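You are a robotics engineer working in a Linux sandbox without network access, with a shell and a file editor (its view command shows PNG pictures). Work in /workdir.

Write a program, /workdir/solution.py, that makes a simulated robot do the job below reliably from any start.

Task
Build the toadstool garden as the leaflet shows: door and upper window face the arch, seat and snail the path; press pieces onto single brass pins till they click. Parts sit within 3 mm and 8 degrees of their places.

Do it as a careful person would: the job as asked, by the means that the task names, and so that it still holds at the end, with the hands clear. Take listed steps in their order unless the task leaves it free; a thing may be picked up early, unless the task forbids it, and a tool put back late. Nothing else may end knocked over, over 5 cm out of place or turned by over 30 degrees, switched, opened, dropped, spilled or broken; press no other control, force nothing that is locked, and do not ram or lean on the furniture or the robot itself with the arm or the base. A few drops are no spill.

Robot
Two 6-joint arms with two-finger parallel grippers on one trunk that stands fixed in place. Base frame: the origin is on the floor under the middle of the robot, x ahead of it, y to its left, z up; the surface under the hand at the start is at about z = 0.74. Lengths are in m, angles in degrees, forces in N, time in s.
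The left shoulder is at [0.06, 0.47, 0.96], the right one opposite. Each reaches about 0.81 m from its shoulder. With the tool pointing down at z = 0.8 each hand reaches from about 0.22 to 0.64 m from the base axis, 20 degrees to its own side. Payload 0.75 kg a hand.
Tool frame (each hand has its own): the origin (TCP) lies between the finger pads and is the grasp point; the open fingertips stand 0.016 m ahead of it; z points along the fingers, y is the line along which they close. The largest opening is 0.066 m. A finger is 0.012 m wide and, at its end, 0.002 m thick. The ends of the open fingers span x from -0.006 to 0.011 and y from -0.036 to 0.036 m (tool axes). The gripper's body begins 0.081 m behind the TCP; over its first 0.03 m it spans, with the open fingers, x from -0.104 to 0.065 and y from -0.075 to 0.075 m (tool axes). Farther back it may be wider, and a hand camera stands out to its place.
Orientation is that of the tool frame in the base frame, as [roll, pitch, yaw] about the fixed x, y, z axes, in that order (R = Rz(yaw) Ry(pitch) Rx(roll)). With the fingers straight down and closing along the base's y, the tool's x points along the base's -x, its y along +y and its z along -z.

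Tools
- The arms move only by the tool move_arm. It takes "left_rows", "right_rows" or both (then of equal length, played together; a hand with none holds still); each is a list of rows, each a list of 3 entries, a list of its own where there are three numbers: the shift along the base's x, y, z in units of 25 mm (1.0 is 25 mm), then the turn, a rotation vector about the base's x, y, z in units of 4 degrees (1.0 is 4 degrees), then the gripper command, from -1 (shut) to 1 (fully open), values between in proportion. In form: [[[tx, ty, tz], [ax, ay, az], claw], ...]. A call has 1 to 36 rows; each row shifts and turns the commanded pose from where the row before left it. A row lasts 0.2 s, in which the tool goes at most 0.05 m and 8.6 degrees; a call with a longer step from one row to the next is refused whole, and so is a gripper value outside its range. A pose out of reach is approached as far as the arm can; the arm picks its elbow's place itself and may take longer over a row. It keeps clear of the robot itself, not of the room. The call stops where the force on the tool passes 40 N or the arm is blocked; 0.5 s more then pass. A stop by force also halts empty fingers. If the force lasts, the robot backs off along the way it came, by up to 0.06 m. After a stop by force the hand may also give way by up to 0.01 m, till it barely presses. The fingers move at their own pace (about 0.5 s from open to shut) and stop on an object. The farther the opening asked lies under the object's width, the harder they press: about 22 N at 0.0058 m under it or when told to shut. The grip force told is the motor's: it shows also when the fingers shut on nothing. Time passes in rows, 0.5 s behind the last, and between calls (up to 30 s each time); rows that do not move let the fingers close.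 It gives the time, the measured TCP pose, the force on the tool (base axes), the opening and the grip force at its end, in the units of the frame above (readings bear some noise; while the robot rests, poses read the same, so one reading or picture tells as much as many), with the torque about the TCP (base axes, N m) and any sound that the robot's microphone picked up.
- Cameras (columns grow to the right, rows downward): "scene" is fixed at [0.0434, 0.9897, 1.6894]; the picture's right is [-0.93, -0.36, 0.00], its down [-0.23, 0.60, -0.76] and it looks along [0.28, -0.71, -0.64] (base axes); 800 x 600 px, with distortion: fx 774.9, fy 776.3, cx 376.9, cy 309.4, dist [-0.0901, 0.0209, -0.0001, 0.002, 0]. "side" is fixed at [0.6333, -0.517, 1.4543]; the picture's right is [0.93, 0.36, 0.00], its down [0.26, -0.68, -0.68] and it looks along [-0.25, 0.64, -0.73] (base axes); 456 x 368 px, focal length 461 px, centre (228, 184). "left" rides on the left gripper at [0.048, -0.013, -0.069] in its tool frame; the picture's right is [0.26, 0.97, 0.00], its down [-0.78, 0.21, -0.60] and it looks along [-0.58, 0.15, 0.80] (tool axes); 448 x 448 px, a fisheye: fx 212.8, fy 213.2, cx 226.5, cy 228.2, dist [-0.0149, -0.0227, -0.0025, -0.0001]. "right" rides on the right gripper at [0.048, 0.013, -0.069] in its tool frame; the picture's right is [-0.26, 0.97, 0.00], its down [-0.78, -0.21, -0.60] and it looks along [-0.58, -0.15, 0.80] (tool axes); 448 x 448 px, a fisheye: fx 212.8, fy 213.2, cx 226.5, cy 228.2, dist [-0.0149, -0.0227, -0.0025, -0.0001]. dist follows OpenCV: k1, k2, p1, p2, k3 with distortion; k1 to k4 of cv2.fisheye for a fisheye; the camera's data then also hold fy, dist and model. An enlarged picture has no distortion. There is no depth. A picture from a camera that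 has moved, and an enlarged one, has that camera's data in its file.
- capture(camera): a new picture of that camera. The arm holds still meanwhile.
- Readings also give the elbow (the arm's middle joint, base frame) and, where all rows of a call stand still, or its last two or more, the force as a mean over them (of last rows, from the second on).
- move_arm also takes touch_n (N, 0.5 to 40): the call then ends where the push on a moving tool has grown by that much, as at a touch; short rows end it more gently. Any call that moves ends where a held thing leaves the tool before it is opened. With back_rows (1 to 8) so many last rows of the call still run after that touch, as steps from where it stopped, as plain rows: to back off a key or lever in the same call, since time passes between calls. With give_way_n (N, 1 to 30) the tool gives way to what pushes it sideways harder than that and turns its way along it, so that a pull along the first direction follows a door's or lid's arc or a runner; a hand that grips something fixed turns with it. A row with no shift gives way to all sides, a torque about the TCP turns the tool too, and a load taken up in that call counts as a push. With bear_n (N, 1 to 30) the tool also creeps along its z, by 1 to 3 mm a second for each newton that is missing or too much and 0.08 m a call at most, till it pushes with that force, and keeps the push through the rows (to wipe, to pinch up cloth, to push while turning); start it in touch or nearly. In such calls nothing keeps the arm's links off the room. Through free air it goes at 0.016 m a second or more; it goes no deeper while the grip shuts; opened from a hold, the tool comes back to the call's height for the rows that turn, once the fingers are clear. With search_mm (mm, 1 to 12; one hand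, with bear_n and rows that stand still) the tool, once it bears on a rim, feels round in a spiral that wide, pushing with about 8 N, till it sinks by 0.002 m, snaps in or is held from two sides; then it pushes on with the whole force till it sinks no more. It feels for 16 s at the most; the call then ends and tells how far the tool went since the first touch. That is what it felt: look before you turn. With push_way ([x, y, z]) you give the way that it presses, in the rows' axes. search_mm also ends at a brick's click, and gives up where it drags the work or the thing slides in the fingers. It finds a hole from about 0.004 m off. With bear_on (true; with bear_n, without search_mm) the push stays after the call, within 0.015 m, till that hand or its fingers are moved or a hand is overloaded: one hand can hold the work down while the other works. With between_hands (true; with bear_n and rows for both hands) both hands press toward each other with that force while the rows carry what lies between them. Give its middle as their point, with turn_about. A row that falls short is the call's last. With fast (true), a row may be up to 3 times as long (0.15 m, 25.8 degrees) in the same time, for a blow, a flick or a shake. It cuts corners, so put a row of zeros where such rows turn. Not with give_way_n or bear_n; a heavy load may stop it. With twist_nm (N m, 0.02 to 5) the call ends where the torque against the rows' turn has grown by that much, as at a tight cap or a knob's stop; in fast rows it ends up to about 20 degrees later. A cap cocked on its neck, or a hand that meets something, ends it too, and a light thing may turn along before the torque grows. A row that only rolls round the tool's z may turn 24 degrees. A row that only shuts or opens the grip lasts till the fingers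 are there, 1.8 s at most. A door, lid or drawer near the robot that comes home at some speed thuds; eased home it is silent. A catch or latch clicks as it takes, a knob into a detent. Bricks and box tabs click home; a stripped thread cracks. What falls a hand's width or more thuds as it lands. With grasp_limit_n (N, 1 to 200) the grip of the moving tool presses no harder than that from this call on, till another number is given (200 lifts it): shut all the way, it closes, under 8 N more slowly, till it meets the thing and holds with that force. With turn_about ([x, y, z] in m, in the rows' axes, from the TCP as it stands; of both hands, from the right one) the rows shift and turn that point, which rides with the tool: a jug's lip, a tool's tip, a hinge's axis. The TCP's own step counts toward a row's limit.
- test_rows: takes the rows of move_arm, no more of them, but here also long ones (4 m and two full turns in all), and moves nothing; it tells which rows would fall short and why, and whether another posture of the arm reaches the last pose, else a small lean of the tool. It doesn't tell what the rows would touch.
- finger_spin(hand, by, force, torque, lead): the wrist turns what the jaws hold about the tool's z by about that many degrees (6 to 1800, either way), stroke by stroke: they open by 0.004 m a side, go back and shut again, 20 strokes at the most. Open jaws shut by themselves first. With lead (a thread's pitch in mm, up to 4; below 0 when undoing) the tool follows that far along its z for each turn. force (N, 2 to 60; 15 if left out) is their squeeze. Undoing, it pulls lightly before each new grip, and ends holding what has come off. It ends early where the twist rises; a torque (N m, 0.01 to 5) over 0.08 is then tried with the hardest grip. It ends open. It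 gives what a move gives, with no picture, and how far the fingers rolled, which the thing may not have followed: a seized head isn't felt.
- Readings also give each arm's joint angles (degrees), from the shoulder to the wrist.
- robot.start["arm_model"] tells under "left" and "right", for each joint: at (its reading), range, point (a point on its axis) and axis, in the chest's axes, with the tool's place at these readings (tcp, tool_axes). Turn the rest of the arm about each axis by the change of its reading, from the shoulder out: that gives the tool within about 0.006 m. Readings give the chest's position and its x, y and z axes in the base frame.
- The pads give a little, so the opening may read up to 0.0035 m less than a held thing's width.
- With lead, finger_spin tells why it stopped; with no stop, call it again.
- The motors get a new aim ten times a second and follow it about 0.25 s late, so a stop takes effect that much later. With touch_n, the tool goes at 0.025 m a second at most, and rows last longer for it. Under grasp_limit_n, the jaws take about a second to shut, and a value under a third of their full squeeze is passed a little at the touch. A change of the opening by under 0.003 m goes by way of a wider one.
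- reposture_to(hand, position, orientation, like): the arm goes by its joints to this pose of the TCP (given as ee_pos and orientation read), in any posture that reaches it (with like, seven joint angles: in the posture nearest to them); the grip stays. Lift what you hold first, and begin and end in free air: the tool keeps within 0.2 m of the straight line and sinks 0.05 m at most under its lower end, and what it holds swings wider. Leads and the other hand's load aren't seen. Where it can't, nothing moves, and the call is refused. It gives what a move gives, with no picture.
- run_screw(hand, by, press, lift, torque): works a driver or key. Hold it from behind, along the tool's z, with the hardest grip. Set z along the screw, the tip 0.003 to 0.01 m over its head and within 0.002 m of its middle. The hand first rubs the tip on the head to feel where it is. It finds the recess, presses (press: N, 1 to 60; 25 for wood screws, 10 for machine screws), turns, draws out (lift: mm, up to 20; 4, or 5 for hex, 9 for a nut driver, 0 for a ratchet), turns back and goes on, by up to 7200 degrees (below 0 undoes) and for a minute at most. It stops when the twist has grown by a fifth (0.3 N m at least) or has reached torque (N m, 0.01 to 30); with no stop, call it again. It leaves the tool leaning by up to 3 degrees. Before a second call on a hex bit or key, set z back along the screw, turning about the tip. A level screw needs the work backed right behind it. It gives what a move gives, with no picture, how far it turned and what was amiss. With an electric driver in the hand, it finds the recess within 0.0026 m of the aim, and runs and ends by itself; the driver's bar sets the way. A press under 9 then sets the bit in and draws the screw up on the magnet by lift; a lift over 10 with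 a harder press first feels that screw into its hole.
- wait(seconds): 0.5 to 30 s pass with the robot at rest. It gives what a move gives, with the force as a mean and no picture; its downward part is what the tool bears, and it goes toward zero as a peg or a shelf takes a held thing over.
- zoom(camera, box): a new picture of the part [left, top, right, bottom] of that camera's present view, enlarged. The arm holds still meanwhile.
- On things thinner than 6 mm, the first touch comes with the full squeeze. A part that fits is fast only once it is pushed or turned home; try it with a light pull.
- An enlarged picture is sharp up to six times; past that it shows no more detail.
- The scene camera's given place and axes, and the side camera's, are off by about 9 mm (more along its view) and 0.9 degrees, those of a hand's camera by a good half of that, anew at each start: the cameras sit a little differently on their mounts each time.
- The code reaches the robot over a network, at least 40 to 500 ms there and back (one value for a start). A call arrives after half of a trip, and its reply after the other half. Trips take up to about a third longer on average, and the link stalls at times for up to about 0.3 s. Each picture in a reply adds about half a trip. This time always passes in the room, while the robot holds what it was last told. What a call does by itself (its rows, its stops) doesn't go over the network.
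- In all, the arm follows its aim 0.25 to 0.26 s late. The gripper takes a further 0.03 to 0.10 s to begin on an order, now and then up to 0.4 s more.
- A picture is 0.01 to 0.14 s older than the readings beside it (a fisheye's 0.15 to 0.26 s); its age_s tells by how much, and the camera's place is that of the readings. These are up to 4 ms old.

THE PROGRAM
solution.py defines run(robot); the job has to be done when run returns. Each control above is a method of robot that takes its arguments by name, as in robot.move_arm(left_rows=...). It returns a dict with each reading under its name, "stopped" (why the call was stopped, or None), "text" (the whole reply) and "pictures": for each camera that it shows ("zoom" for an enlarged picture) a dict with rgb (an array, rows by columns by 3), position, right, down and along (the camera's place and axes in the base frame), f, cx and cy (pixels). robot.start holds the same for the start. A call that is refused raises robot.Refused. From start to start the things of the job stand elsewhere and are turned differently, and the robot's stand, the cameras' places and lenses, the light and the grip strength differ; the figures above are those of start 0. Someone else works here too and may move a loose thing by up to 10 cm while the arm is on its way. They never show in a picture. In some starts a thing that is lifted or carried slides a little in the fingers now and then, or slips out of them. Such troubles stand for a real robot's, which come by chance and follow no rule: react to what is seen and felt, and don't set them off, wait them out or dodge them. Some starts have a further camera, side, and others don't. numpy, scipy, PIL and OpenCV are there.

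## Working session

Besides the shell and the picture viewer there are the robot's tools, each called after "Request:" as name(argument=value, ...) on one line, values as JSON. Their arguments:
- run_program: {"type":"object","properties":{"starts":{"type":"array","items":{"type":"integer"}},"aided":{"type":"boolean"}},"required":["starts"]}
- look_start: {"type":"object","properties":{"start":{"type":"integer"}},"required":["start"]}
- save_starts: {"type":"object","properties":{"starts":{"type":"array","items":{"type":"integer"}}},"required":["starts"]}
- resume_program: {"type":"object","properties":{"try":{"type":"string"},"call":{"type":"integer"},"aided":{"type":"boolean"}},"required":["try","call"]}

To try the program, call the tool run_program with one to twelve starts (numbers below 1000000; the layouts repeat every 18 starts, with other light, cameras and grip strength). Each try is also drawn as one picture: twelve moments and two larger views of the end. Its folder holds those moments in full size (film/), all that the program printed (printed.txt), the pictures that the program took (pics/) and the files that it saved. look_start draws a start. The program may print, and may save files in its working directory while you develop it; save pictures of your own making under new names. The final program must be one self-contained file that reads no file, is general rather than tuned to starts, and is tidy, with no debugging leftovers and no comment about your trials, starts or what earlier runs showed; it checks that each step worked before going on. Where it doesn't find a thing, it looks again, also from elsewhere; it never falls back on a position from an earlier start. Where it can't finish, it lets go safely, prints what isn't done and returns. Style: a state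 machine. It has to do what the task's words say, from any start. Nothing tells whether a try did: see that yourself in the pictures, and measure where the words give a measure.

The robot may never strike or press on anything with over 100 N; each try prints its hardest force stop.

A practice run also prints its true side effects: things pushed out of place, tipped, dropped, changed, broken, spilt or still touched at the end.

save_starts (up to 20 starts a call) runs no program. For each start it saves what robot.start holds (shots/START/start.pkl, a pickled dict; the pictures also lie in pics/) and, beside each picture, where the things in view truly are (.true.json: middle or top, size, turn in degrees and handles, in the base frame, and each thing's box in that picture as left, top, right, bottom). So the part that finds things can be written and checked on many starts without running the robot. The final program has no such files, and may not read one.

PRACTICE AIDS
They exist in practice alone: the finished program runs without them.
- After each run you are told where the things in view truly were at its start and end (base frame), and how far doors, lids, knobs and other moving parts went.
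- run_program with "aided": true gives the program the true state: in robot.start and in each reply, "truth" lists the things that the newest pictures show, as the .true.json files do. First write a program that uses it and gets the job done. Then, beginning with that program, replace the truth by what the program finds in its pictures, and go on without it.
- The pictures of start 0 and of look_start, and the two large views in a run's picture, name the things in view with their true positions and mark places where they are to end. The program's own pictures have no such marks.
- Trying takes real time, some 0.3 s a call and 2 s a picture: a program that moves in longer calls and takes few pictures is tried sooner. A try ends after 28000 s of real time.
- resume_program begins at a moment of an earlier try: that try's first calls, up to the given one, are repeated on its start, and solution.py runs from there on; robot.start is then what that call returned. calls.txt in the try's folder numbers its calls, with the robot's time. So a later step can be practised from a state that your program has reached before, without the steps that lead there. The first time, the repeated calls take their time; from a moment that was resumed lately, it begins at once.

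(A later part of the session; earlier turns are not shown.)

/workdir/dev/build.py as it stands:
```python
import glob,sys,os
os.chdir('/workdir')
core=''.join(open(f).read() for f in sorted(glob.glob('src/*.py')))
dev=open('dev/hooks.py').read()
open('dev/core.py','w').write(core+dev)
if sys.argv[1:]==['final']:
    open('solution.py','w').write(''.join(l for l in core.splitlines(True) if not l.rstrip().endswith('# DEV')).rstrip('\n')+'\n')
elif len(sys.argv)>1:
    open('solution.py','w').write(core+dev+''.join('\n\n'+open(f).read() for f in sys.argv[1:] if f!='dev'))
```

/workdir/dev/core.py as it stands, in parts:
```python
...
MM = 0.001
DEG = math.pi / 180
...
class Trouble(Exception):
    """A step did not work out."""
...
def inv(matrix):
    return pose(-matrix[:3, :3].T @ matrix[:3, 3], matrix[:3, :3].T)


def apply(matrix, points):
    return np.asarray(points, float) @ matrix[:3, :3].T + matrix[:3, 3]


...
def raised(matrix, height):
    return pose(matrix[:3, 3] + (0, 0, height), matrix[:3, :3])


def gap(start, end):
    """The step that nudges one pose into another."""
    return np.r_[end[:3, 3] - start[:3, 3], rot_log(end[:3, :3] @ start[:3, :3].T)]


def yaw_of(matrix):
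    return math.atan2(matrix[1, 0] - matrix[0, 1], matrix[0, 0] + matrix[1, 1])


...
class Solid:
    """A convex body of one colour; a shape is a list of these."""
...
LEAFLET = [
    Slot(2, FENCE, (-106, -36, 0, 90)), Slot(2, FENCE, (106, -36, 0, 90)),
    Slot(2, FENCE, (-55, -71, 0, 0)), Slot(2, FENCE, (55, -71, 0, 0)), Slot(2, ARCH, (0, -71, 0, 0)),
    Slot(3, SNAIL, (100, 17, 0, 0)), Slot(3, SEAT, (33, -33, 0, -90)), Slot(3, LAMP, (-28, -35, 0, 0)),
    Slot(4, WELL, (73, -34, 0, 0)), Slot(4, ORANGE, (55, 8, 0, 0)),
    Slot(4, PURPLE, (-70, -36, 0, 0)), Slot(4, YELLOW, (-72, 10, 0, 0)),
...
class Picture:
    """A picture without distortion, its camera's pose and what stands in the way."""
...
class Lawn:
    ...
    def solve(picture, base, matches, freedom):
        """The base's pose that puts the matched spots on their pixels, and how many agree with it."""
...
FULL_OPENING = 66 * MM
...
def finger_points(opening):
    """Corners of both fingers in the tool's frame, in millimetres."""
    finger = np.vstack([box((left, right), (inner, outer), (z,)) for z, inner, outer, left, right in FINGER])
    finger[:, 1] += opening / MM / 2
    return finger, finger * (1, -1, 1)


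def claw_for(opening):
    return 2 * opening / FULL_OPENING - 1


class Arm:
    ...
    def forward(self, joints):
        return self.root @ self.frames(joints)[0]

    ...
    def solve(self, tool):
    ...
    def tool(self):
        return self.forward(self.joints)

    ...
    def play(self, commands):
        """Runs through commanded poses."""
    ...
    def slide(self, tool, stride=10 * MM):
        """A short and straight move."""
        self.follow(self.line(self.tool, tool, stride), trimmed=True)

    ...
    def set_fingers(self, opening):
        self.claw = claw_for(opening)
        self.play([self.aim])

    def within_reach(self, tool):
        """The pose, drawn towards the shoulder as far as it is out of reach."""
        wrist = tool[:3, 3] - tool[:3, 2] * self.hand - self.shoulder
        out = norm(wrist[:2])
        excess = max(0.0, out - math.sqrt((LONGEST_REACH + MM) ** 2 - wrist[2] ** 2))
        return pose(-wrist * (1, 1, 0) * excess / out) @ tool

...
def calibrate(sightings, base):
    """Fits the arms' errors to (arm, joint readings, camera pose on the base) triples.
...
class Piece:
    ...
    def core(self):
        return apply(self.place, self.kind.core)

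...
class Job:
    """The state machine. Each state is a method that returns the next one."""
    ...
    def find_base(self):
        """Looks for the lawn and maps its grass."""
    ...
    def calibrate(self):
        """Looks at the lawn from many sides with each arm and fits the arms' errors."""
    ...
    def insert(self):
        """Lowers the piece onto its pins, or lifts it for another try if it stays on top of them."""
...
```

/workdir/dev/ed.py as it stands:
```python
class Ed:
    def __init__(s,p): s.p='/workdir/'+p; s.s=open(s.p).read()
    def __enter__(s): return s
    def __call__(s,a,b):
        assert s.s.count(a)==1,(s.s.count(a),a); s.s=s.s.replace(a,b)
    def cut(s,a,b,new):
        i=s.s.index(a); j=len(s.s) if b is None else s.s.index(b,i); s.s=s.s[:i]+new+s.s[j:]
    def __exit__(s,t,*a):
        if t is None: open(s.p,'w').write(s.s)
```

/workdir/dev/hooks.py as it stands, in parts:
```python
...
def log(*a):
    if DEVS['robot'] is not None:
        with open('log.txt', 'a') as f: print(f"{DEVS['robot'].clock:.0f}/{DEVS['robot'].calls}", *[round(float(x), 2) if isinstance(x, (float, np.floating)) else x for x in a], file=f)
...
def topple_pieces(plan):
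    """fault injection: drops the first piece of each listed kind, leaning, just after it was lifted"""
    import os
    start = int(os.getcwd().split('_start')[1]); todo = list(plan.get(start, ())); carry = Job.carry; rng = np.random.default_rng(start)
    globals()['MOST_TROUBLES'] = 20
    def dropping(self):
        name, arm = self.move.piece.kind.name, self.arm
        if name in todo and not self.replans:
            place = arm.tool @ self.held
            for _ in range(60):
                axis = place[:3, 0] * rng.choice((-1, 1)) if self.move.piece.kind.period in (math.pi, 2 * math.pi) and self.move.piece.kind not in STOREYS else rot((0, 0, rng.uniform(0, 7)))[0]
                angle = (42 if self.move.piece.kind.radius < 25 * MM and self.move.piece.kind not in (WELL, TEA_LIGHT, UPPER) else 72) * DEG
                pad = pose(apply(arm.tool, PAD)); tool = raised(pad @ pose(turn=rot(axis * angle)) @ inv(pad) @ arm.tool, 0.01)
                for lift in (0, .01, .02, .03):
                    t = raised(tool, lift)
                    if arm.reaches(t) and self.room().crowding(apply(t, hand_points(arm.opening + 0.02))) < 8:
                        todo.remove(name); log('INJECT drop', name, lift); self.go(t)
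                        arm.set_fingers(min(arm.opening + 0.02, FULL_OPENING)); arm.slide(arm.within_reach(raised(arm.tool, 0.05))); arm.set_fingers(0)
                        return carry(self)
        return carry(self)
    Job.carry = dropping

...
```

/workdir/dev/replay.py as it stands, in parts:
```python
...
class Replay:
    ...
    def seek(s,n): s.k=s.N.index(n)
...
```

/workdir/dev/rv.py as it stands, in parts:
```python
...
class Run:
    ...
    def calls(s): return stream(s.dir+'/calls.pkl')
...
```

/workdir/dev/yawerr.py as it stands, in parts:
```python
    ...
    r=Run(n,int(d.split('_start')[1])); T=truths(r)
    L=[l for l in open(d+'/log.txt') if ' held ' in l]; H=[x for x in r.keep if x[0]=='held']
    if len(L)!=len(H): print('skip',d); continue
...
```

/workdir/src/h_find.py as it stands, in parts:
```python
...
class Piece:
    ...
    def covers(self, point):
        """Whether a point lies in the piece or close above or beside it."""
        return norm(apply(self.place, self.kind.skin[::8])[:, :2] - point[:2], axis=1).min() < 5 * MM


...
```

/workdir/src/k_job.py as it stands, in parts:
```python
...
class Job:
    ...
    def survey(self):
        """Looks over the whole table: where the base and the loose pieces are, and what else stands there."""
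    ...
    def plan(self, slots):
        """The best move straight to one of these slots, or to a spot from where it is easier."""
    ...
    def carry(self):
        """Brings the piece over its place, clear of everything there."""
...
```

```bash
cd /workdir/dev && cat > /tmp/c2.py <<'E'
import sys; sys.path.insert(0,'/workdir/dev')
from rv import *
import core
for n,s in ((25,83),(32,119),(37,138)):
    r=Run(n,s); j=Job(types.SimpleNamespace(start=r.start)); j.go=lambda *a,**k:None; k=[0]
    def snap(a):
        x=r.shots[k[0]]; k[0]+=1; d=dict(x['data']); d['rgb']=cv2.imdecode(d['rgb'],1); a.read_joints=x['q']
        return Picture(d,a.tool@a.mount,a.gain,[Solid('black',apply(inv(a.mount),p*MM)/MM) for p in finger_points(x['opening'])])
    for a in j.arms: a.snap=lambda p,h,a=a: snap(a)
    plain=calibrate
    def loud(sightings,base):
        place,misfit=plain(sightings,base); print('misfit',misfit,len(sightings),place[:3,3],yaw_of(place)/DEG)
        print(' '.join(f"{a.side[0]}{norm(e[:3])/MM:.1f}/{norm(e[3:])/DEG:.2f}" for a,q,c in sightings for e in [gap(a.forward(q+a.offsets)@a.mount,place@c)])); return place,misfit
    core.calibrate=loud
    j.find_base()
    try: j.calibrate()
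    except Trouble as t: print(t)
    print([ (x['centre'].round(3).tolist()) for c in r.calls() if c[0]=='zoom' for x in c[2].get('truth',[]) if x['name']=='garden base'][:24:4])
E
python /tmp/c2.py
```

```text
misfit 17.111872543070636 20 [0.48 0.15 0.75] -89.58692280259649
l31.3/0.52 l21.4/0.39 l12.9/0.89 l24.7/0.27 l2.7/0.53 l2.3/0.57 l8.3/0.48 l6.6/0.15 l12.5/0.08 l19.6/0.48 r0.2/0.05 r0.2/0.06 r0.4/0.08 r0.4/0.13 r0.3/0.09 r0.5/0.09 r0.3/0.09 r0.4/0.04 r0.3/0.06 r0.3/0.06
the views of the lawn do not agreeTraceback (most recent call last):
  File "/tmp/c2.py", line 18, in <module>
    print([ (x['centre'].round(3).tolist()) for c in r.calls() if c[0]=='zoom' for x in c[2].get('truth',[]) if x['name']=='garden base'][:24:4])
             ^^^^^^^^^^^^^^^^^
AttributeError: 'list' object has no attribute 'round'. Did you mean: 'count'?
```

```bash
cd /workdir/dev && sed -i "s/x\['centre'\].round(3).tolist()/np.round(x['centre'],3).tolist()/; s/\[:24:4\]/[:24]/" /tmp/c2.py && python /tmp/c2.py | cut -c1-700
```

```text
misfit 17.111872543070636 20 [0.48 0.15 0.75] -89.58692280259649
l31.3/0.52 l21.4/0.39 l12.9/0.89 l24.7/0.27 l2.7/0.53 l2.3/0.57 l8.3/0.48 l6.6/0.15 l12.5/0.08 l19.6/0.48 r0.2/0.05 r0.2/0.06 r0.4/0.08 r0.4/0.13 r0.3/0.09 r0.5/0.09 r0.3/0.09 r0.4/0.04 r0.3/0.06 r0.3/0.06
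the views of the lawn do not agree
[[0.482, 0.112, 0.753], [0.482, 0.112, 0.753], [0.482, 0.112, 0.753], [0.482, 0.112, 0.753], [0.482, 0.112, 0.753], [0.482, 0.112, 0.753], [0.493, 0.15, 0.753], [0.493, 0.15, 0.753], [0.493, 0.15, 0.753], [0.493, 0.15, 0.753], [0.493, 0.15, 0.753], [0.493, 0.15, 0.753], [0.493, 0.15, 0.753], [0.493, 0.15, 0.753], [0.493, 0.15, 0.753], [0.493, 0.15, 0.753], [0.493, 0.15, 0.753], [0.493, 0.15, 0.753], [0.493, 0.15, 0.753], [0.493, 0.15, 0.753], [0.493, 0.15, 0.753], [0.493, 0.15, 0.753], [0.493, 0.15, 0.753], [0.493, 0.15, 0.753]]
misfit 13.23086386252287 20 [0.47 0.14 0.76] -89.86077331083501
l24.8/0.67 l16.1/0.33 l12.0/0.58 l18.0/0.21 l3.9/0.30 l2.0/0.28 l5.5/0.32 l4.5/0.13 l9.9/0.06 l14.6/0.43 r0.1/0.03 r0.3/0.05 r0.3/0.05 r0.2/0.04 r0.5/0.11 r0.3/0.06 r0.5/0.03 r0.2/0.05 r0.5/0.05 r0.2/0.06
the views of the lawn do not agree
[[0.482, 0.112, 0.753], [0.482, 0.112, 0.753], [0.482, 0.112, 0.753], [0.482, 0.112, 0.753], [0.482, 0.112, 0.753], [0.482, 0.112, 0.753], [0.478, 0.142, 0.753], [0.478, 0.142, 0.753], [0.478, 0.142, 0.753], [0.478, 0.142, 0.753], [0.478, 0.142, 0.753], [0.478, 0.142, 0.753], [0.478, 0.142, 0.753], [0.478, 0.142, 0.753], [0.478, 0.142, 0.753], [0.478, 0.142, 0.753], [0.478, 0.142, 0.753], [0.478, 0.142, 0.753], [0.478, 0.142, 0.753], [0.478, 0.142, 0.753], [0.478, 0.142, 0.753], [0.478, 0.142, 0.753], [0.478, 0.142, 0.753], [0.478, 0.142, 0.753]]
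misfit 12.667230363364075 20 [ 0.5  -0.01  0.76] -84.61664481471621
r22.4/1.65 r25.2/1.78 r15.2/2.02 r2.3/0.35 r3.8/0.18 r1.1/0.08 r4.8/0.11 r1.6/0.22 r4.2/0.37 r5.2/0.53 l0.5/0.10 l0.4/0.08 l0.2/0.02 l0.2/0.09 l0.3/0.04 l0.4/0.11 l0.4/0.07 l0.6/0.03 l0.3/0.04 l0.3/0.06
the views of the lawn do not agree
[[0.512, -0.039, 0.753], [0.512, -0.039, 0.753], [0.512, -0.039, 0.753], [0.512, -0.039, 0.753], [0.512, -0.039, 0.753], [0.499, -0.012, 0.753], [0.499, -0.012, 0.753], [0.499, -0.012, 0.753], [0.499, -0.012, 0.753], [0.499, -0.012, 0.753], [0.499, -0.012, 0.753], [0.499, -0.012, 0.753], [0.499, -0.012, 0.753], [0.499, -0.012, 0.753], [0.499, -0.012, 0.753], [0.499, -0.012, 0.753], [0.499, -0.012, 0.753], [0.499, -0.012, 0.753], [0.499, -0.012, 0.753], [0.499, -0.012, 0.753], [0.499, -0.012, 0.753], [0.499, -0.012, 0.753], [0.499, -0.012, 0.753], [0.499, -0.012, 0.753]]
```

```bash
cd /workdir && for f in $(grep -l "left the tool\|slipped out" runs/*/log.txt); do awk -v f=$f '/ITEM/{it=$3" "$4} /TROUBLE.*(left the tool|slipped out)/{print f, it, $7,$8,$9,$10,$11}' $f; done | sed 's/runs\///; s/\/log.txt//' | awk '{print $2,$3}' | sed 's/ [(a].*//' | sort | uniq -c; grep -l "INJECT drop" runs/*/log.txt | cut -d/ -f2 | cut -c1-3 | sort -u | tr '\n' ' '; for f in $(grep -l "left the tool\|slipped out" runs/*/log.txt); do grep -q "INJECT drop" $f || awk -v f=$f '/ITEM/{it=$3" "$4} /TROUBLE.*(left the tool|slipped out)/{print f, it, $7,$8,$9,$10,$11}' $f; done | sed 's/runs\///; s/\/log.txt//'; grep -c "left the tool" runs/0{27,28,34,35,36,39}*/printed.txt | grep -v ":0"
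```

```text
      1 arch
      4 fence
      2 lamp
      5 lower storey
      2 orange toadstool
      1 purple toadstool
      3 roof
      2 seat
      3 snail
      1 tea light
      2 tree
      2 upper storey
      1 well
      1 yellow toadstool
024 025 019_start50 tea light stopped in row 5 (right
020_start48 roof (0, stopped in row 9 (left
020_start52 lower storey stopped in row 9 (left
023_start64 fence (55, stopped in row 5 (right
026_start94 lower storey stopped in row 8 (left
026_start95 lower storey stopped in row 10 (right
029_start108 roof (0, stopped in row 8 (left
032_start115 roof (0, stopped in row 9 (left
037_start122 upper storey stopped in row 9 (right
040_start159 lower storey stopped in row 8 (left
runs/027_start101/printed.txt:1
runs/034_start114/printed.txt:1
runs/034_start121/printed.txt:1
runs/034_start122/printed.txt:1
runs/036_start138/printed.txt:1
```

```bash
cd /workdir && cat >> dev/hooks.py <<'E'

def drop_on_way(plan):
    """fault injection: the fingers open on the way, at a given distance from the piece's place"""
    import os
    start = int(os.getcwd().split('_start')[1]); todo = list(plan.get(start, ())); carry = Job.carry
    globals()['MOST_TROUBLES'] = 20
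    class Claw:
        def __init__(s, k, shut, wide): s.k, s.shut, s.wide = k, shut, wide
        def __float__(s): s.k -= 1; return float(s.shut if s.k >= 0 else s.wide)
    def dropping(self):
        arm, move = self.arm, self.move
        hit = next((t for t in todo if t[0] == move.piece.kind.name), None)
        if hit and move.slot and not self.replans:
            todo.remove(hit); play = arm.play
            def cut(commands):
                del arm.play
                far = [norm((arm.forward(arm.solve(c) + arm.offsets) @ self.held)[:2, 3] - move.place[:2, 3]) for c in commands]
                k = next((k for k, d in enumerate(far) if d < hit[1] * MM), 0); k = max(k, 1); log('INJECT drop', hit, k, len(commands), far[k] / MM)
                arm.claw = Claw(k - 1, -1, claw_for(min(arm.opening + 0.014, FULL_OPENING)))
                wide = arm.claw.wide
                try: play(commands[:k] + [commands[k]])
                finally: arm.claw = wide
                arm.play([arm.aim] * 3); arm.slide(arm.within_reach(raised(arm.tool, 0.06))); arm.set_fingers(0)
                raise Trouble('injected slip')
            arm.play = cut
        return carry(self)
    Job.carry = dropping
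E
cat > dev/x_drop.py <<'E'
L, U, R, C = 'lower storey', 'upper storey', 'roof', 'small cap'
drop_on_way({180: [(L, 100), (U, 130), (R, 110)], 184: [(L, 105), (R, 140), (U, 80)], 181: [(L, 65), (C, 70), (R, 80)], 182: [(U, 95), (R, 125), (C, 100)],
             183: [(R, 95), (C, 45)], 185: [(L, 80), (U, 60), (R, 60)], 186: [(L, 40), (U, 110), (C, 130)], 187: [(L, 125), (R, 150), (U, 40)], 179: [('tea light', 60), ('tree', 70), (L, 20)]})
E
python - <<'E'
import sys; sys.path.insert(0,'dev')
from ed import Ed
with Ed('src/h_find.py') as e:
    e('''    sure, doubtful, rated = [], [], []

    def is_new(point):
        return len(sure) < count and not any(piece.covers(point) for piece in known + sure)
''','''    sure, doubtful, rated = [], [], []
    rivals = [piece for piece in known if piece.kind.colour == kind.colour]

    def is_new(point):
        return len(sure) < count and not any(piece.covers(point) for piece in rivals + sure)
''')
    e('''        if support > 0.5 and is_new(piece.core):''','''        if support > 0.5 + 0.15 * any(other.covers(piece.core) for other in known) and is_new(piece.core):''')
with Ed('src/k_job.py') as e:
    e('''        log('cal', misfit,''','''        log('  views', ' '.join(f"{a.side[0]}{norm(e[:3])/MM:.1f}/{norm(e[3:])/DEG:.2f}" for a, q, c in sightings for e in [gap(a.forward(q + a.offsets) @ a.mount, self.base @ c)]))  # DEV
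        log('cal', misfit,''')
E
cat > /tmp/f184.py <<'E'
import sys; sys.path.insert(0,'/workdir/dev')
from replay import *
r=Replay(44,184); j=r.job; j.find_base(); j.calibrate()
core.log=lambda *a: print(*[round(float(v),2) if isinstance(v,(float,np.floating)) else v for v in a])
for first in (761,807,851):
    r.seek(first); j.built={s:s.place for s in LEAFLET[:15]}; j.loose=[]; j.arm=j.arms[1 if first==807 else 0]; j.surveys={761:0,807:1,851:2}[first]; j.fruitless=0
    for a in j.arms: a.reaches=lambda *a:True
    t=time.time(); j.survey(); print(first,len(j.built),[(p.kind.name,(p.place[:3,3]/MM).round().tolist(),round(yaw_of(p.place)/DEG),p.turn_seen) for p in j.loose],round(time.time()-t))
E
python dev/build.py >/dev/null; python /tmp/f184.py 2>&1 | grep -v filled
```

```text
   marks upper storey 41.8 15.7 -133
   marks lower storey 139.9 48.9 -178
survey 4 [('roof', 615, 279, 0), ('uppe', 495, 300, -134), ('lowe', 406, 154, -177), ('smal', 314, 338, 3)]
761 15 [('roof', [615.0, 279.0, 740.0], 0, True), ('upper storey', [495.0, 300.0, 740.0], -134, True), ('lower storey', [406.0, 154.0, 759.0], -177, True), ('small cap', [314.0, 338.0, 740.0], 3, True)] 7
   marks upper storey 93.2 31.3 -132
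   marks lower storey 621.0 163.2 -176
survey 4 [('roof', 615, 279, 1), ('uppe', 495, 300, -132), ('lowe', 406, 155, -176), ('smal', 313, 337, 3)]
807 15 [('roof', [615.0, 279.0, 741.0], 1, True), ('upper storey', [495.0, 300.0, 740.0], -132, True), ('lower storey', [406.0, 155.0, 758.0], -176, True), ('small cap', [313.0, 337.0, 739.0], 3, True)] 6
   marks upper storey 34.4 9.5 -134
   marks lower storey 237.3 74.2 -178
survey 4 [('roof', 615, 279, 2), ('uppe', 495, 300, -132), ('lowe', 406, 154, -176), ('smal', 314, 337, -4)]
851 15 [('roof', [615.0, 279.0, 740.0], 2, True), ('upper storey', [495.0, 300.0, 740.0], -132, True), ('lower storey', [406.0, 154.0, 758.0], -176, True), ('small cap', [314.0, 337.0, 739.0], -4, True)] 7
```

```bash
cd /workdir && python dev/build.py dev dev/x_drop.py && python -m py_compile solution.py
```

```text
(no output)
```

Request:
run_program(starts=[179,180,181,182,183,184,185,186,187], aided=true)

```text
start 179: the program ran to its end; ended at 1809 s after 1109 calls; force stops 0; side effects: none; picture: runs/046_start179/film.png
truly, at the start (base frame, m): garden base middle [0.482, 0.112, 0.753], turned -90.0 degrees; picket fence middle [0.391, -0.103, 0.755], turned -113.0 degrees; picket fence middle [0.616, -0.095, 0.755], turned -97.0 degrees; picket fence middle [0.626, 0.116, 0.755], turned -68.0 degrees; picket fence middle [0.562, -0.123, 0.755], turned 97.0 degrees; rose arch middle [0.506, -0.078, 0.768], turned -65.0 degrees; blue garden seat middle [0.348, 0.0, 0.755], turned -141.0 degrees; orange snail middle [0.671, -0.144, 0.756], turned -138.0 degrees; battery tea light middle [0.331, 0.066, 0.757], turned -99.0 degrees; lower cottage storey middle [0.43, 0.329, 0.763], turned -69.0 degrees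; upper cottage storey middle [0.319, 0.264, 0.767], turned 168.0 degrees; red cottage roof middle [0.59, 0.333, 0.771], turned -90.0 degrees; stone well middle [0.455, -0.063, 0.75], turned 134.0 degrees; tiny yellow toadstool middle [0.309, -0.06, 0.758], turned -6.0 degrees; tiny purple toadstool middle [0.344, 0.13, 0.758], turned -17.0 degrees; tiny orange toadstool middle [0.274, 0.11, 0.758], turned 15.0 degrees
truly, at the end (base frame, m): garden base middle [0.482, 0.112, 0.753], turned -90.0 degrees; picket fence middle [0.411, 0.057, 0.773], turned -89.0 degrees; picket fence middle [0.411, 0.167, 0.773], turned -90.0 degrees; picket fence middle [0.446, 0.218, 0.773], turned 0.0 degrees; picket fence middle [0.445, 0.006, 0.773], turned 0.0 degrees; rose arch middle [0.411, 0.112, 0.786], turned -90.0 degrees; blue garden seat middle [0.449, 0.079, 0.773], turned 179.0 degrees; orange snail middle [0.499, 0.016, 0.774], turned -90.0 degrees; battery tea light middle [0.513, 0.111, 0.775], turned -157.0 degrees; lower cottage storey middle [0.513, 0.113, 0.781], turned -91.0 degrees; upper cottage storey middle [0.513, 0.113, 0.824], turned -90.0 degrees; red cottage roof middle [0.514, 0.113, 0.872], turned -121.0 degrees; stone well middle [0.448, 0.039, 0.768], turned 161.0 degrees; tiny yellow toadstool middle [0.492, 0.184, 0.776], turned 25.0 degrees; tiny purple toadstool middle [0.446, 0.182, 0.776], turned -58.0 degrees; tiny orange toadstool middle [0.49, 0.057, 0.776], turned 138.0 degrees
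trouble: injected slip
trouble: injected slip
trouble: injected slip
the garden is built
cpu 169 shots 232 MB 350

start 180: the program ran to its end; ended at 1748 s after 1135 calls; force stops 0; side effects: none; picture: runs/046_start180/film.png
truly, at the start (base frame, m): garden base middle [0.483, 0.11, 0.753], turned -89.0 degrees; picket fence middle [0.615, 0.215, 0.755], turned -56.0 degrees; picket fence middle [0.584, -0.132, 0.755], turned 158.0 degrees; picket fence middle [0.453, -0.077, 0.755], turned 178.0 degrees; picket fence middle [0.448, -0.121, 0.755], turned -8.0 degrees; rose arch middle [0.514, -0.063, 0.768], turned -60.0 degrees; blue garden seat middle [0.572, -0.052, 0.755], turned 84.0 degrees; orange snail middle [0.338, 0.153, 0.756], turned 91.0 degrees; battery tea light middle [0.309, 0.095, 0.757], turned -41.0 degrees; lower cottage storey middle [0.397, 0.291, 0.763], turned 96.0 degrees; upper cottage storey middle [0.486, 0.342, 0.767], turned -116.0 degrees; red cottage roof middle [0.608, 0.333, 0.771], turned 93.0 degrees; stone well middle [0.646, -0.138, 0.75], turned -21.0 degrees; tiny yellow toadstool middle [0.359, 0.001, 0.758], turned -83.0 degrees; tiny purple toadstool middle [0.3, -0.093, 0.758], turned -153.0 degrees; tiny orange toadstool middle [0.309, 0.033, 0.758], turned 163.0 degrees
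truly, at the end (base frame, m): garden base middle [0.483, 0.11, 0.753], turned -89.0 degrees; picket fence middle [0.412, 0.165, 0.773], turned -88.0 degrees; picket fence middle [0.446, 0.217, 0.773], turned -179.0 degrees; picket fence middle [0.412, 0.055, 0.773], turned -89.0 degrees; picket fence middle [0.448, 0.004, 0.773], turned 0.0 degrees; rose arch middle [0.412, 0.109, 0.786], turned -90.0 degrees; blue garden seat middle [0.451, 0.077, 0.773], turned -179.0 degrees; orange snail middle [0.501, 0.014, 0.774], turned -90.0 degrees; battery tea light middle [0.515, 0.111, 0.775], turned -70.0 degrees; lower cottage storey middle [0.515, 0.111, 0.781], turned -90.0 degrees; upper cottage storey middle [0.515, 0.111, 0.824], turned -89.0 degrees; red cottage roof middle [0.515, 0.111, 0.872], turned 59.0 degrees; stone well middle [0.45, 0.037, 0.768], turned 38.0 degrees; tiny yellow toadstool middle [0.492, 0.182, 0.776], turned -55.0 degrees; tiny purple toadstool middle [0.446, 0.18, 0.776], turned -170.0 degrees; tiny orange toadstool middle [0.492, 0.055, 0.776], turned -158.0 degrees
trouble: the views of the lawn do not agree
trouble: the views of the lawn do not agree
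trouble: injected slip
trouble: injected slip
trouble: injected slip
the garden is built
cpu 145 shots 268 MB 359

start 181: the program ran to its end; ended at 1861 s after 1208 calls; force stops 0; side effects: none; picture: runs/046_start181/film.png
truly, at the start (base frame, m): garden base middle [0.482, 0.062, 0.753], turned -90.0 degrees; picket fence middle [0.612, -0.186, 0.755], turned 32.0 degrees; picket fence middle [0.368, -0.159, 0.755], turned 65.0 degrees; picket fence middle [0.321, 0.099, 0.755], turned 147.0 degrees; picket fence middle [0.491, -0.184, 0.755], turned -113.0 degrees; rose arch middle [0.522, -0.113, 0.768], turned -78.0 degrees; blue garden seat middle [0.636, -0.059, 0.755], turned 136.0 degrees; orange snail middle [0.626, -0.006, 0.756], turned 87.0 degrees; battery tea light middle [0.282, 0.33, 0.757], turned 86.0 degrees; lower cottage storey middle [0.351, 0.264, 0.763], turned 9.0 degrees; upper cottage storey middle [0.468, 0.259, 0.767], turned -89.0 degrees; red cottage roof middle [0.595, 0.271, 0.771], turned -101.0 degrees; stone well middle [0.294, -0.187, 0.75], turned 145.0 degrees; tiny yellow toadstool middle [0.423, -0.139, 0.758], turned -74.0 degrees; tiny purple toadstool middle [0.337, -0.013, 0.758], turned 152.0 degrees; tiny orange toadstool middle [0.36, -0.084, 0.758], turned -124.0 degrees
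truly, at the end (base frame, m): garden base middle [0.481, 0.062, 0.753], turned -90.0 degrees; picket fence middle [0.41, 0.007, 0.773], turned 90.0 degrees; picket fence middle [0.445, -0.044, 0.773], turned 0.0 degrees; picket fence middle [0.446, 0.168, 0.773], turned 180.0 degrees; picket fence middle [0.41, 0.117, 0.773], turned -90.0 degrees; rose arch middle [0.411, 0.062, 0.786], turned -91.0 degrees; blue garden seat middle [0.448, 0.029, 0.773], turned 180.0 degrees; orange snail middle [0.498, -0.035, 0.774], turned -90.0 degrees; battery tea light middle [0.514, 0.063, 0.775], turned -62.0 degrees; lower cottage storey middle [0.513, 0.062, 0.781], turned -90.0 degrees; upper cottage storey middle [0.513, 0.062, 0.824], turned -91.0 degrees; red cottage roof middle [0.513, 0.061, 0.872], turned 170.0 degrees; stone well middle [0.447, -0.011, 0.768], turned 106.0 degrees; tiny yellow toadstool middle [0.492, 0.134, 0.776], turned -150.0 degrees; tiny purple toadstool middle [0.446, 0.132, 0.776], turned 172.0 degrees; tiny orange toadstool middle [0.489, 0.007, 0.776], turned -114.0 degrees
trouble: injected slip
trouble: the lower storey does not face the arch
trouble: injected slip
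trouble: injected slip
trouble: no way was found to fetch the small cap
trouble: the small cap is not where it was
not in place: small cap
cpu 136 shots 287 MB 350

start 182: the program ran to its end; ended at 1402 s after 997 calls; force stops 0; side effects: none; picture: runs/046_start182/film.png
truly, at the start (base frame, m): garden base middle [0.487, 0.069, 0.753], turned -87.0 degrees; picket fence middle [0.611, -0.115, 0.755], turned 32.0 degrees; picket fence middle [0.692, -0.188, 0.755], turned -119.0 degrees; picket fence middle [0.418, -0.118, 0.755], turned 102.0 degrees; picket fence middle [0.509, -0.144, 0.755], turned 151.0 degrees; rose arch middle [0.62, -0.005, 0.768], turned -72.0 degrees; blue garden seat middle [0.602, -0.176, 0.755], turned -98.0 degrees; orange snail middle [0.27, 0.028, 0.756], turned -107.0 degrees; battery tea light middle [0.321, -0.079, 0.757], turned 168.0 degrees; lower cottage storey middle [0.404, 0.257, 0.763], turned -78.0 degrees; upper cottage storey middle [0.485, 0.292, 0.767], turned -110.0 degrees; red cottage roof middle [0.582, 0.262, 0.771], turned -90.0 degrees; stone well middle [0.429, -0.211, 0.75], turned -57.0 degrees; tiny yellow toadstool middle [0.344, 0.134, 0.758], turned 47.0 degrees; tiny purple toadstool middle [0.494, -0.196, 0.758], turned -137.0 degrees; tiny orange toadstool middle [0.347, -0.005, 0.758], turned 41.0 degrees
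truly, at the end (base frame, m): garden base middle [0.486, 0.069, 0.753], turned -87.0 degrees; picket fence middle [0.412, 0.12, 0.773], turned 93.0 degrees; picket fence middle [0.445, 0.174, 0.773], turned 2.0 degrees; picket fence middle [0.418, 0.011, 0.773], turned 93.0 degrees; picket fence middle [0.455, -0.038, 0.773], turned -177.0 degrees; rose arch middle [0.415, 0.065, 0.786], turned 93.0 degrees; blue garden seat middle [0.455, 0.034, 0.773], turned -178.0 degrees; orange snail middle [0.507, -0.026, 0.774], turned -87.0 degrees; battery tea light middle [0.517, 0.071, 0.775], turned -178.0 degrees; lower cottage storey middle [0.518, 0.071, 0.781], turned -87.0 degrees; upper cottage storey middle [0.518, 0.071, 0.824], turned -86.0 degrees; red cottage roof middle [0.517, 0.071, 0.872], turned -115.0 degrees; stone well middle [0.456, -0.005, 0.768], turned -57.0 degrees; tiny yellow toadstool middle [0.493, 0.142, 0.776], turned 64.0 degrees; tiny purple toadstool middle [0.447, 0.137, 0.776], turned -163.0 degrees; tiny orange toadstool middle [0.497, 0.015, 0.776], turned 75.0 degrees
trouble: injected slip
trouble: injected slip
trouble: injected slip
the garden is built
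cpu 113 shots 209 MB 375

start 183: the program ran to its end; ended at 1409 s after 980 calls; force stops 0; side effects: none; picture: runs/046_start183/film.png
truly, at the start (base frame, m): garden base middle [0.458, 0.012, 0.753], turned -86.0 degrees; picket fence middle [0.588, -0.269, 0.755], turned 100.0 degrees; picket fence middle [0.602, 0.122, 0.755], turned 141.0 degrees; picket fence middle [0.313, -0.248, 0.755], turned -156.0 degrees; picket fence middle [0.318, -0.087, 0.755], turned -3.0 degrees; rose arch middle [0.601, -0.041, 0.768], turned -72.0 degrees; blue garden seat middle [0.332, -0.145, 0.755], turned 89.0 degrees; orange snail middle [0.629, -0.127, 0.756], turned -64.0 degrees; battery tea light middle [0.326, 0.19, 0.757], turned -97.0 degrees; lower cottage storey middle [0.402, 0.21, 0.763], turned -63.0 degrees; upper cottage storey middle [0.486, 0.228, 0.767], turned -114.0 degrees; red cottage roof middle [0.592, 0.248, 0.771], turned -87.0 degrees; stone well middle [0.624, -0.188, 0.75], turned -104.0 degrees; tiny yellow toadstool middle [0.388, -0.204, 0.758], turned 134.0 degrees; tiny purple toadstool middle [0.315, -0.199, 0.758], turned 122.0 degrees; tiny orange toadstool middle [0.458, -0.198, 0.758], turned -121.0 degrees
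truly, at the end (base frame, m): garden base middle [0.458, 0.012, 0.753], turned -86.0 degrees; picket fence middle [0.415, 0.115, 0.773], turned -176.0 degrees; picket fence middle [0.383, 0.061, 0.773], turned 94.0 degrees; picket fence middle [0.39, -0.048, 0.773], turned -87.0 degrees; picket fence middle [0.429, -0.096, 0.773], turned 4.0 degrees; rose arch middle [0.387, 0.007, 0.786], turned -87.0 degrees; blue garden seat middle [0.427, -0.024, 0.773], turned -176.0 degrees; orange snail middle [0.481, -0.083, 0.774], turned -87.0 degrees; battery tea light middle [0.489, 0.014, 0.775], turned 12.0 degrees; lower cottage storey middle [0.49, 0.015, 0.781], turned -86.0 degrees; upper cottage storey middle [0.491, 0.015, 0.824], turned -83.0 degrees; red cottage roof middle [0.491, 0.015, 0.872], turned -131.0 degrees; stone well middle [0.428, -0.064, 0.768], turned -37.0 degrees; tiny yellow toadstool middle [0.463, 0.084, 0.776], turned -170.0 degrees; tiny purple toadstool middle [0.417, 0.079, 0.776], turned 105.0 degrees; tiny orange toadstool middle [0.469, -0.043, 0.776], turned -155.0 degrees
trouble: injected slip
trouble: injected slip
trouble: no way was found to fetch the upper storey
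trouble: no way was found to fetch the upper storey
not in place: upper storey, small cap
cpu 178 shots 236 MB 351

start 184: the program ran to its end; ended at 1636 s after 1196 calls; force stops 0; side effects: none; picture: runs/046_start184/film.png
truly, at the start (base frame, m): garden base middle [0.476, 0.07, 0.753], turned 89.0 degrees; picket fence middle [0.632, -0.169, 0.755], turned 120.0 degrees; picket fence middle [0.547, -0.189, 0.755], turned -136.0 degrees; picket fence middle [0.631, 0.144, 0.755], turned 12.0 degrees; picket fence middle [0.371, -0.105, 0.755], turned -93.0 degrees; rose arch middle [0.503, -0.121, 0.768], turned -113.0 degrees; blue garden seat middle [0.405, -0.182, 0.755], turned 36.0 degrees; orange snail middle [0.657, -0.077, 0.756], turned 75.0 degrees; battery tea light middle [0.272, 0.097, 0.757], turned -102.0 degrees; lower cottage storey middle [0.406, 0.245, 0.763], turned -80.0 degrees; upper cottage storey middle [0.498, 0.301, 0.767], turned -131.0 degrees; red cottage roof middle [0.618, 0.28, 0.771], turned -73.0 degrees; stone well middle [0.434, -0.133, 0.75], turned -102.0 degrees; tiny yellow toadstool middle [0.352, 0.058, 0.758], turned -104.0 degrees; tiny purple toadstool middle [0.297, -0.146, 0.758], turned -131.0 degrees; tiny orange toadstool middle [0.3, 0.191, 0.758], turned -56.0 degrees
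truly, at the end (base frame, m): garden base middle [0.476, 0.07, 0.753], turned 89.0 degrees; picket fence middle [0.547, 0.124, 0.773], turned -91.0 degrees; picket fence middle [0.511, -0.037, 0.773], turned 178.0 degrees; picket fence middle [0.546, 0.013, 0.773], turned -91.0 degrees; picket fence middle [0.513, 0.176, 0.773], turned -1.0 degrees; rose arch middle [0.547, 0.069, 0.786], turned -92.0 degrees; blue garden seat middle [0.509, 0.102, 0.773], turned -2.0 degrees; orange snail middle [0.46, 0.166, 0.774], turned 89.0 degrees; battery tea light middle [0.443, 0.07, 0.775], turned 109.0 degrees; lower cottage storey middle [0.444, 0.07, 0.781], turned 89.0 degrees; upper cottage storey middle [0.444, 0.07, 0.824], turned 89.0 degrees; red cottage roof middle [0.443, 0.071, 0.872], turned -110.0 degrees; stone well middle [0.511, 0.142, 0.768], turned -93.0 degrees; tiny yellow toadstool middle [0.465, -0.002, 0.776], turned -121.0 degrees; tiny purple toadstool middle [0.511, -0.001, 0.776], turned 136.0 degrees; tiny orange toadstool middle [0.468, 0.125, 0.776], turned -63.0 degrees
trouble: the tea light is not where it was
trouble: injected slip
trouble: injected slip
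trouble: injected slip
the garden is built
cpu 150 shots 260 MB 367

start 185: the program ran to its end; ended at 1323 s after 804 calls; force stops 0; side effects: none; picture: runs/046_start185/film.png
truly, at the start (base frame, m): garden base middle [0.487, -0.077, 0.753], turned -178.0 degrees; picket fence middle [0.709, -0.314, 0.755], turned -129.0 degrees; picket fence middle [0.656, -0.23, 0.755], turned 94.0 degrees; picket fence middle [0.426, -0.268, 0.755], turned 76.0 degrees; picket fence middle [0.479, -0.243, 0.755], turned -115.0 degrees; rose arch middle [0.597, -0.28, 0.768], turned -84.0 degrees; blue garden seat middle [0.49, -0.341, 0.755], turned -51.0 degrees; orange snail middle [0.574, -0.218, 0.756], turned -92.0 degrees; battery tea light middle [0.318, 0.142, 0.757], turned -91.0 degrees; lower cottage storey middle [0.394, 0.066, 0.763], turned -76.0 degrees; upper cottage storey middle [0.425, 0.158, 0.767], turned -101.0 degrees; red cottage roof middle [0.618, 0.077, 0.771], turned -92.0 degrees; stone well middle [0.283, -0.262, 0.75], turned -46.0 degrees; tiny yellow toadstool middle [0.288, -0.315, 0.758], turned 20.0 degrees; tiny purple toadstool middle [0.337, -0.356, 0.758], turned -176.0 degrees; tiny orange toadstool middle [0.574, -0.338, 0.758], turned 130.0 degrees
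truly, at the end (base frame, m): garden base middle [0.486, -0.078, 0.753], turned -178.0 degrees; picket fence middle [0.539, -0.005, 0.773], turned -179.0 degrees; picket fence middle [0.592, -0.038, 0.773], turned 92.0 degrees; picket fence middle [0.429, -0.006, 0.775], turned 2.0 degrees; picket fence middle [0.379, -0.045, 0.773], turned -88.0 degrees; rose arch middle [0.484, -0.007, 0.786], turned -178.0 degrees; blue garden seat middle [0.451, -0.046, 0.774], turned 92.0 degrees; orange snail middle [0.391, -0.098, 0.774], turned -178.0 degrees; battery tea light middle [0.487, -0.11, 0.775], turned -76.0 degrees; lower cottage storey middle [0.424, -0.031, 0.801], turned -143.0 degrees; upper cottage storey middle [0.425, 0.158, 0.767], turned -101.0 degrees; red cottage roof middle [0.618, 0.077, 0.771], turned -92.0 degrees; stone well middle [0.412, -0.046, 0.768], turned 125.0 degrees; tiny yellow toadstool middle [0.559, -0.085, 0.776], turned -77.0 degrees; tiny purple toadstool middle [0.555, -0.039, 0.776], turned -80.0 degrees; tiny orange toadstool middle [0.432, -0.088, 0.776], turned 163.0 degrees
trouble: the fingers missed the lamp
trouble: injected slip
trouble: the lower storey is not where it was
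trouble: no way was found to fetch the seat
trouble: no way was found to fetch the seat
not in place: seat, lower storey, upper storey, roof, small cap
cpu 204 shots 214 MB 349

start 186: the program ran to its end; ended at 1754 s after 1160 calls; force stops 0; side effects: none; picture: runs/046_start186/film.png
truly, at the start (base frame, m): garden base middle [0.482, 0.062, 0.753], turned -90.0 degrees; picket fence middle [0.336, -0.148, 0.755], turned -14.0 degrees; picket fence middle [0.403, -0.161, 0.755], turned 48.0 degrees; picket fence middle [0.64, 0.05, 0.755], turned -79.0 degrees; picket fence middle [0.355, 0.013, 0.755], turned 127.0 degrees; rose arch middle [0.487, -0.122, 0.768], turned -84.0 degrees; blue garden seat middle [0.498, -0.191, 0.755], turned 101.0 degrees; orange snail middle [0.366, 0.075, 0.756], turned -85.0 degrees; battery tea light middle [0.416, 0.321, 0.757], turned -167.0 degrees; lower cottage storey middle [0.383, 0.245, 0.763], turned -58.0 degrees; upper cottage storey middle [0.512, 0.319, 0.767], turned -101.0 degrees; red cottage roof middle [0.621, 0.26, 0.771], turned -177.0 degrees; stone well middle [0.372, -0.097, 0.75], turned -59.0 degrees; tiny yellow toadstool middle [0.611, -0.158, 0.758], turned 107.0 degrees; tiny purple toadstool middle [0.661, -0.195, 0.758], turned -87.0 degrees; tiny orange toadstool middle [0.64, -0.044, 0.758], turned -56.0 degrees
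truly, at the end (base frame, m): garden base middle [0.482, 0.062, 0.753], turned -90.0 degrees; picket fence middle [0.446, -0.044, 0.773], turned -180.0 degrees; picket fence middle [0.411, 0.007, 0.773], turned 90.0 degrees; picket fence middle [0.41, 0.117, 0.773], turned -90.0 degrees; picket fence middle [0.446, 0.168, 0.773], turned -180.0 degrees; rose arch middle [0.411, 0.062, 0.786], turned -91.0 degrees; blue garden seat middle [0.449, 0.03, 0.773], turned 180.0 degrees; orange snail middle [0.498, -0.034, 0.774], turned -89.0 degrees; battery tea light middle [0.514, 0.062, 0.775], turned 70.0 degrees; lower cottage storey middle [0.514, 0.063, 0.781], turned -91.0 degrees; upper cottage storey middle [0.514, 0.062, 0.824], turned -89.0 degrees; red cottage roof middle [0.514, 0.062, 0.872], turned 167.0 degrees; stone well middle [0.448, -0.011, 0.768], turned 17.0 degrees; tiny yellow toadstool middle [0.492, 0.134, 0.776], turned -174.0 degrees; tiny purple toadstool middle [0.446, 0.132, 0.776], turned -76.0 degrees; tiny orange toadstool middle [0.49, 0.007, 0.776], turned -25.0 degrees
trouble: the fingers missed the seat
trouble: injected slip
trouble: injected slip
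trouble: injected slip
the garden is built
cpu 131 shots 254 MB 365

start 187: the program ran to its end; ended at 1503 s after 858 calls; force stops 0; side effects: garden lower on the floor; picture: runs/046_start187/film.png
truly, at the start (base frame, m): garden base middle [0.482, 0.012, 0.753], turned -90.0 degrees; picket fence middle [0.605, -0.178, 0.755], turned -84.0 degrees; picket fence middle [0.467, -0.247, 0.755], turned 20.0 degrees; picket fence middle [0.605, -0.087, 0.755], turned 75.0 degrees; picket fence middle [0.306, -0.216, 0.755], turned 129.0 degrees; rose arch middle [0.53, -0.147, 0.768], turned -81.0 degrees; blue garden seat middle [0.549, -0.281, 0.755], turned -93.0 degrees; orange snail middle [0.426, -0.14, 0.756], turned -137.0 degrees; battery tea light middle [0.49, 0.208, 0.757], turned 59.0 degrees; lower cottage storey middle [0.344, 0.015, 0.763], turned 16.0 degrees; upper cottage storey middle [0.365, 0.211, 0.767], turned 139.0 degrees; red cottage roof middle [0.603, 0.258, 0.771], turned 4.0 degrees; stone well middle [0.391, -0.205, 0.75], turned -54.0 degrees; tiny yellow toadstool middle [0.344, -0.08, 0.758], turned -179.0 degrees; tiny purple toadstool middle [0.544, -0.223, 0.758], turned -116.0 degrees; tiny orange toadstool middle [0.607, 0.025, 0.758], turned 13.0 degrees
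truly, at the end (base frame, m): garden base middle [0.481, 0.012, 0.753], turned -90.0 degrees; picket fence middle [0.445, 0.118, 0.773], turned 1.0 degrees; picket fence middle [0.411, -0.043, 0.773], turned 90.0 degrees; picket fence middle [0.41, 0.067, 0.773], turned 89.0 degrees; picket fence middle [0.445, -0.094, 0.773], turned 0.0 degrees; rose arch middle [0.41, 0.012, 0.786], turned -90.0 degrees; blue garden seat middle [0.448, -0.021, 0.773], turned 179.0 degrees; orange snail middle [0.499, -0.084, 0.774], turned -90.0 degrees; battery tea light middle [0.514, 0.012, 0.775], turned 17.0 degrees; lower cottage storey middle [0.473, 0.271, 0.023], turned 56.0 degrees; upper cottage storey middle [0.365, 0.211, 0.767], turned 139.0 degrees; red cottage roof middle [0.603, 0.258, 0.771], turned 4.0 degrees; stone well middle [0.448, -0.061, 0.768], turned -11.0 degrees; tiny yellow toadstool middle [0.491, 0.084, 0.776], turned -150.0 degrees; tiny purple toadstool middle [0.445, 0.082, 0.776], turned -89.0 degrees; tiny orange toadstool middle [0.49, -0.043, 0.776], turned 73.0 degrees
trouble: the lower storey is not where it was
trouble: injected slip
trouble: the lower storey is not where it was
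trouble: the lower storey is not where it was
trouble: the lower storey is not where it was
not in place: lower storey, upper storey, roof, small cap
cpu 172 shots 218 MB 350
```

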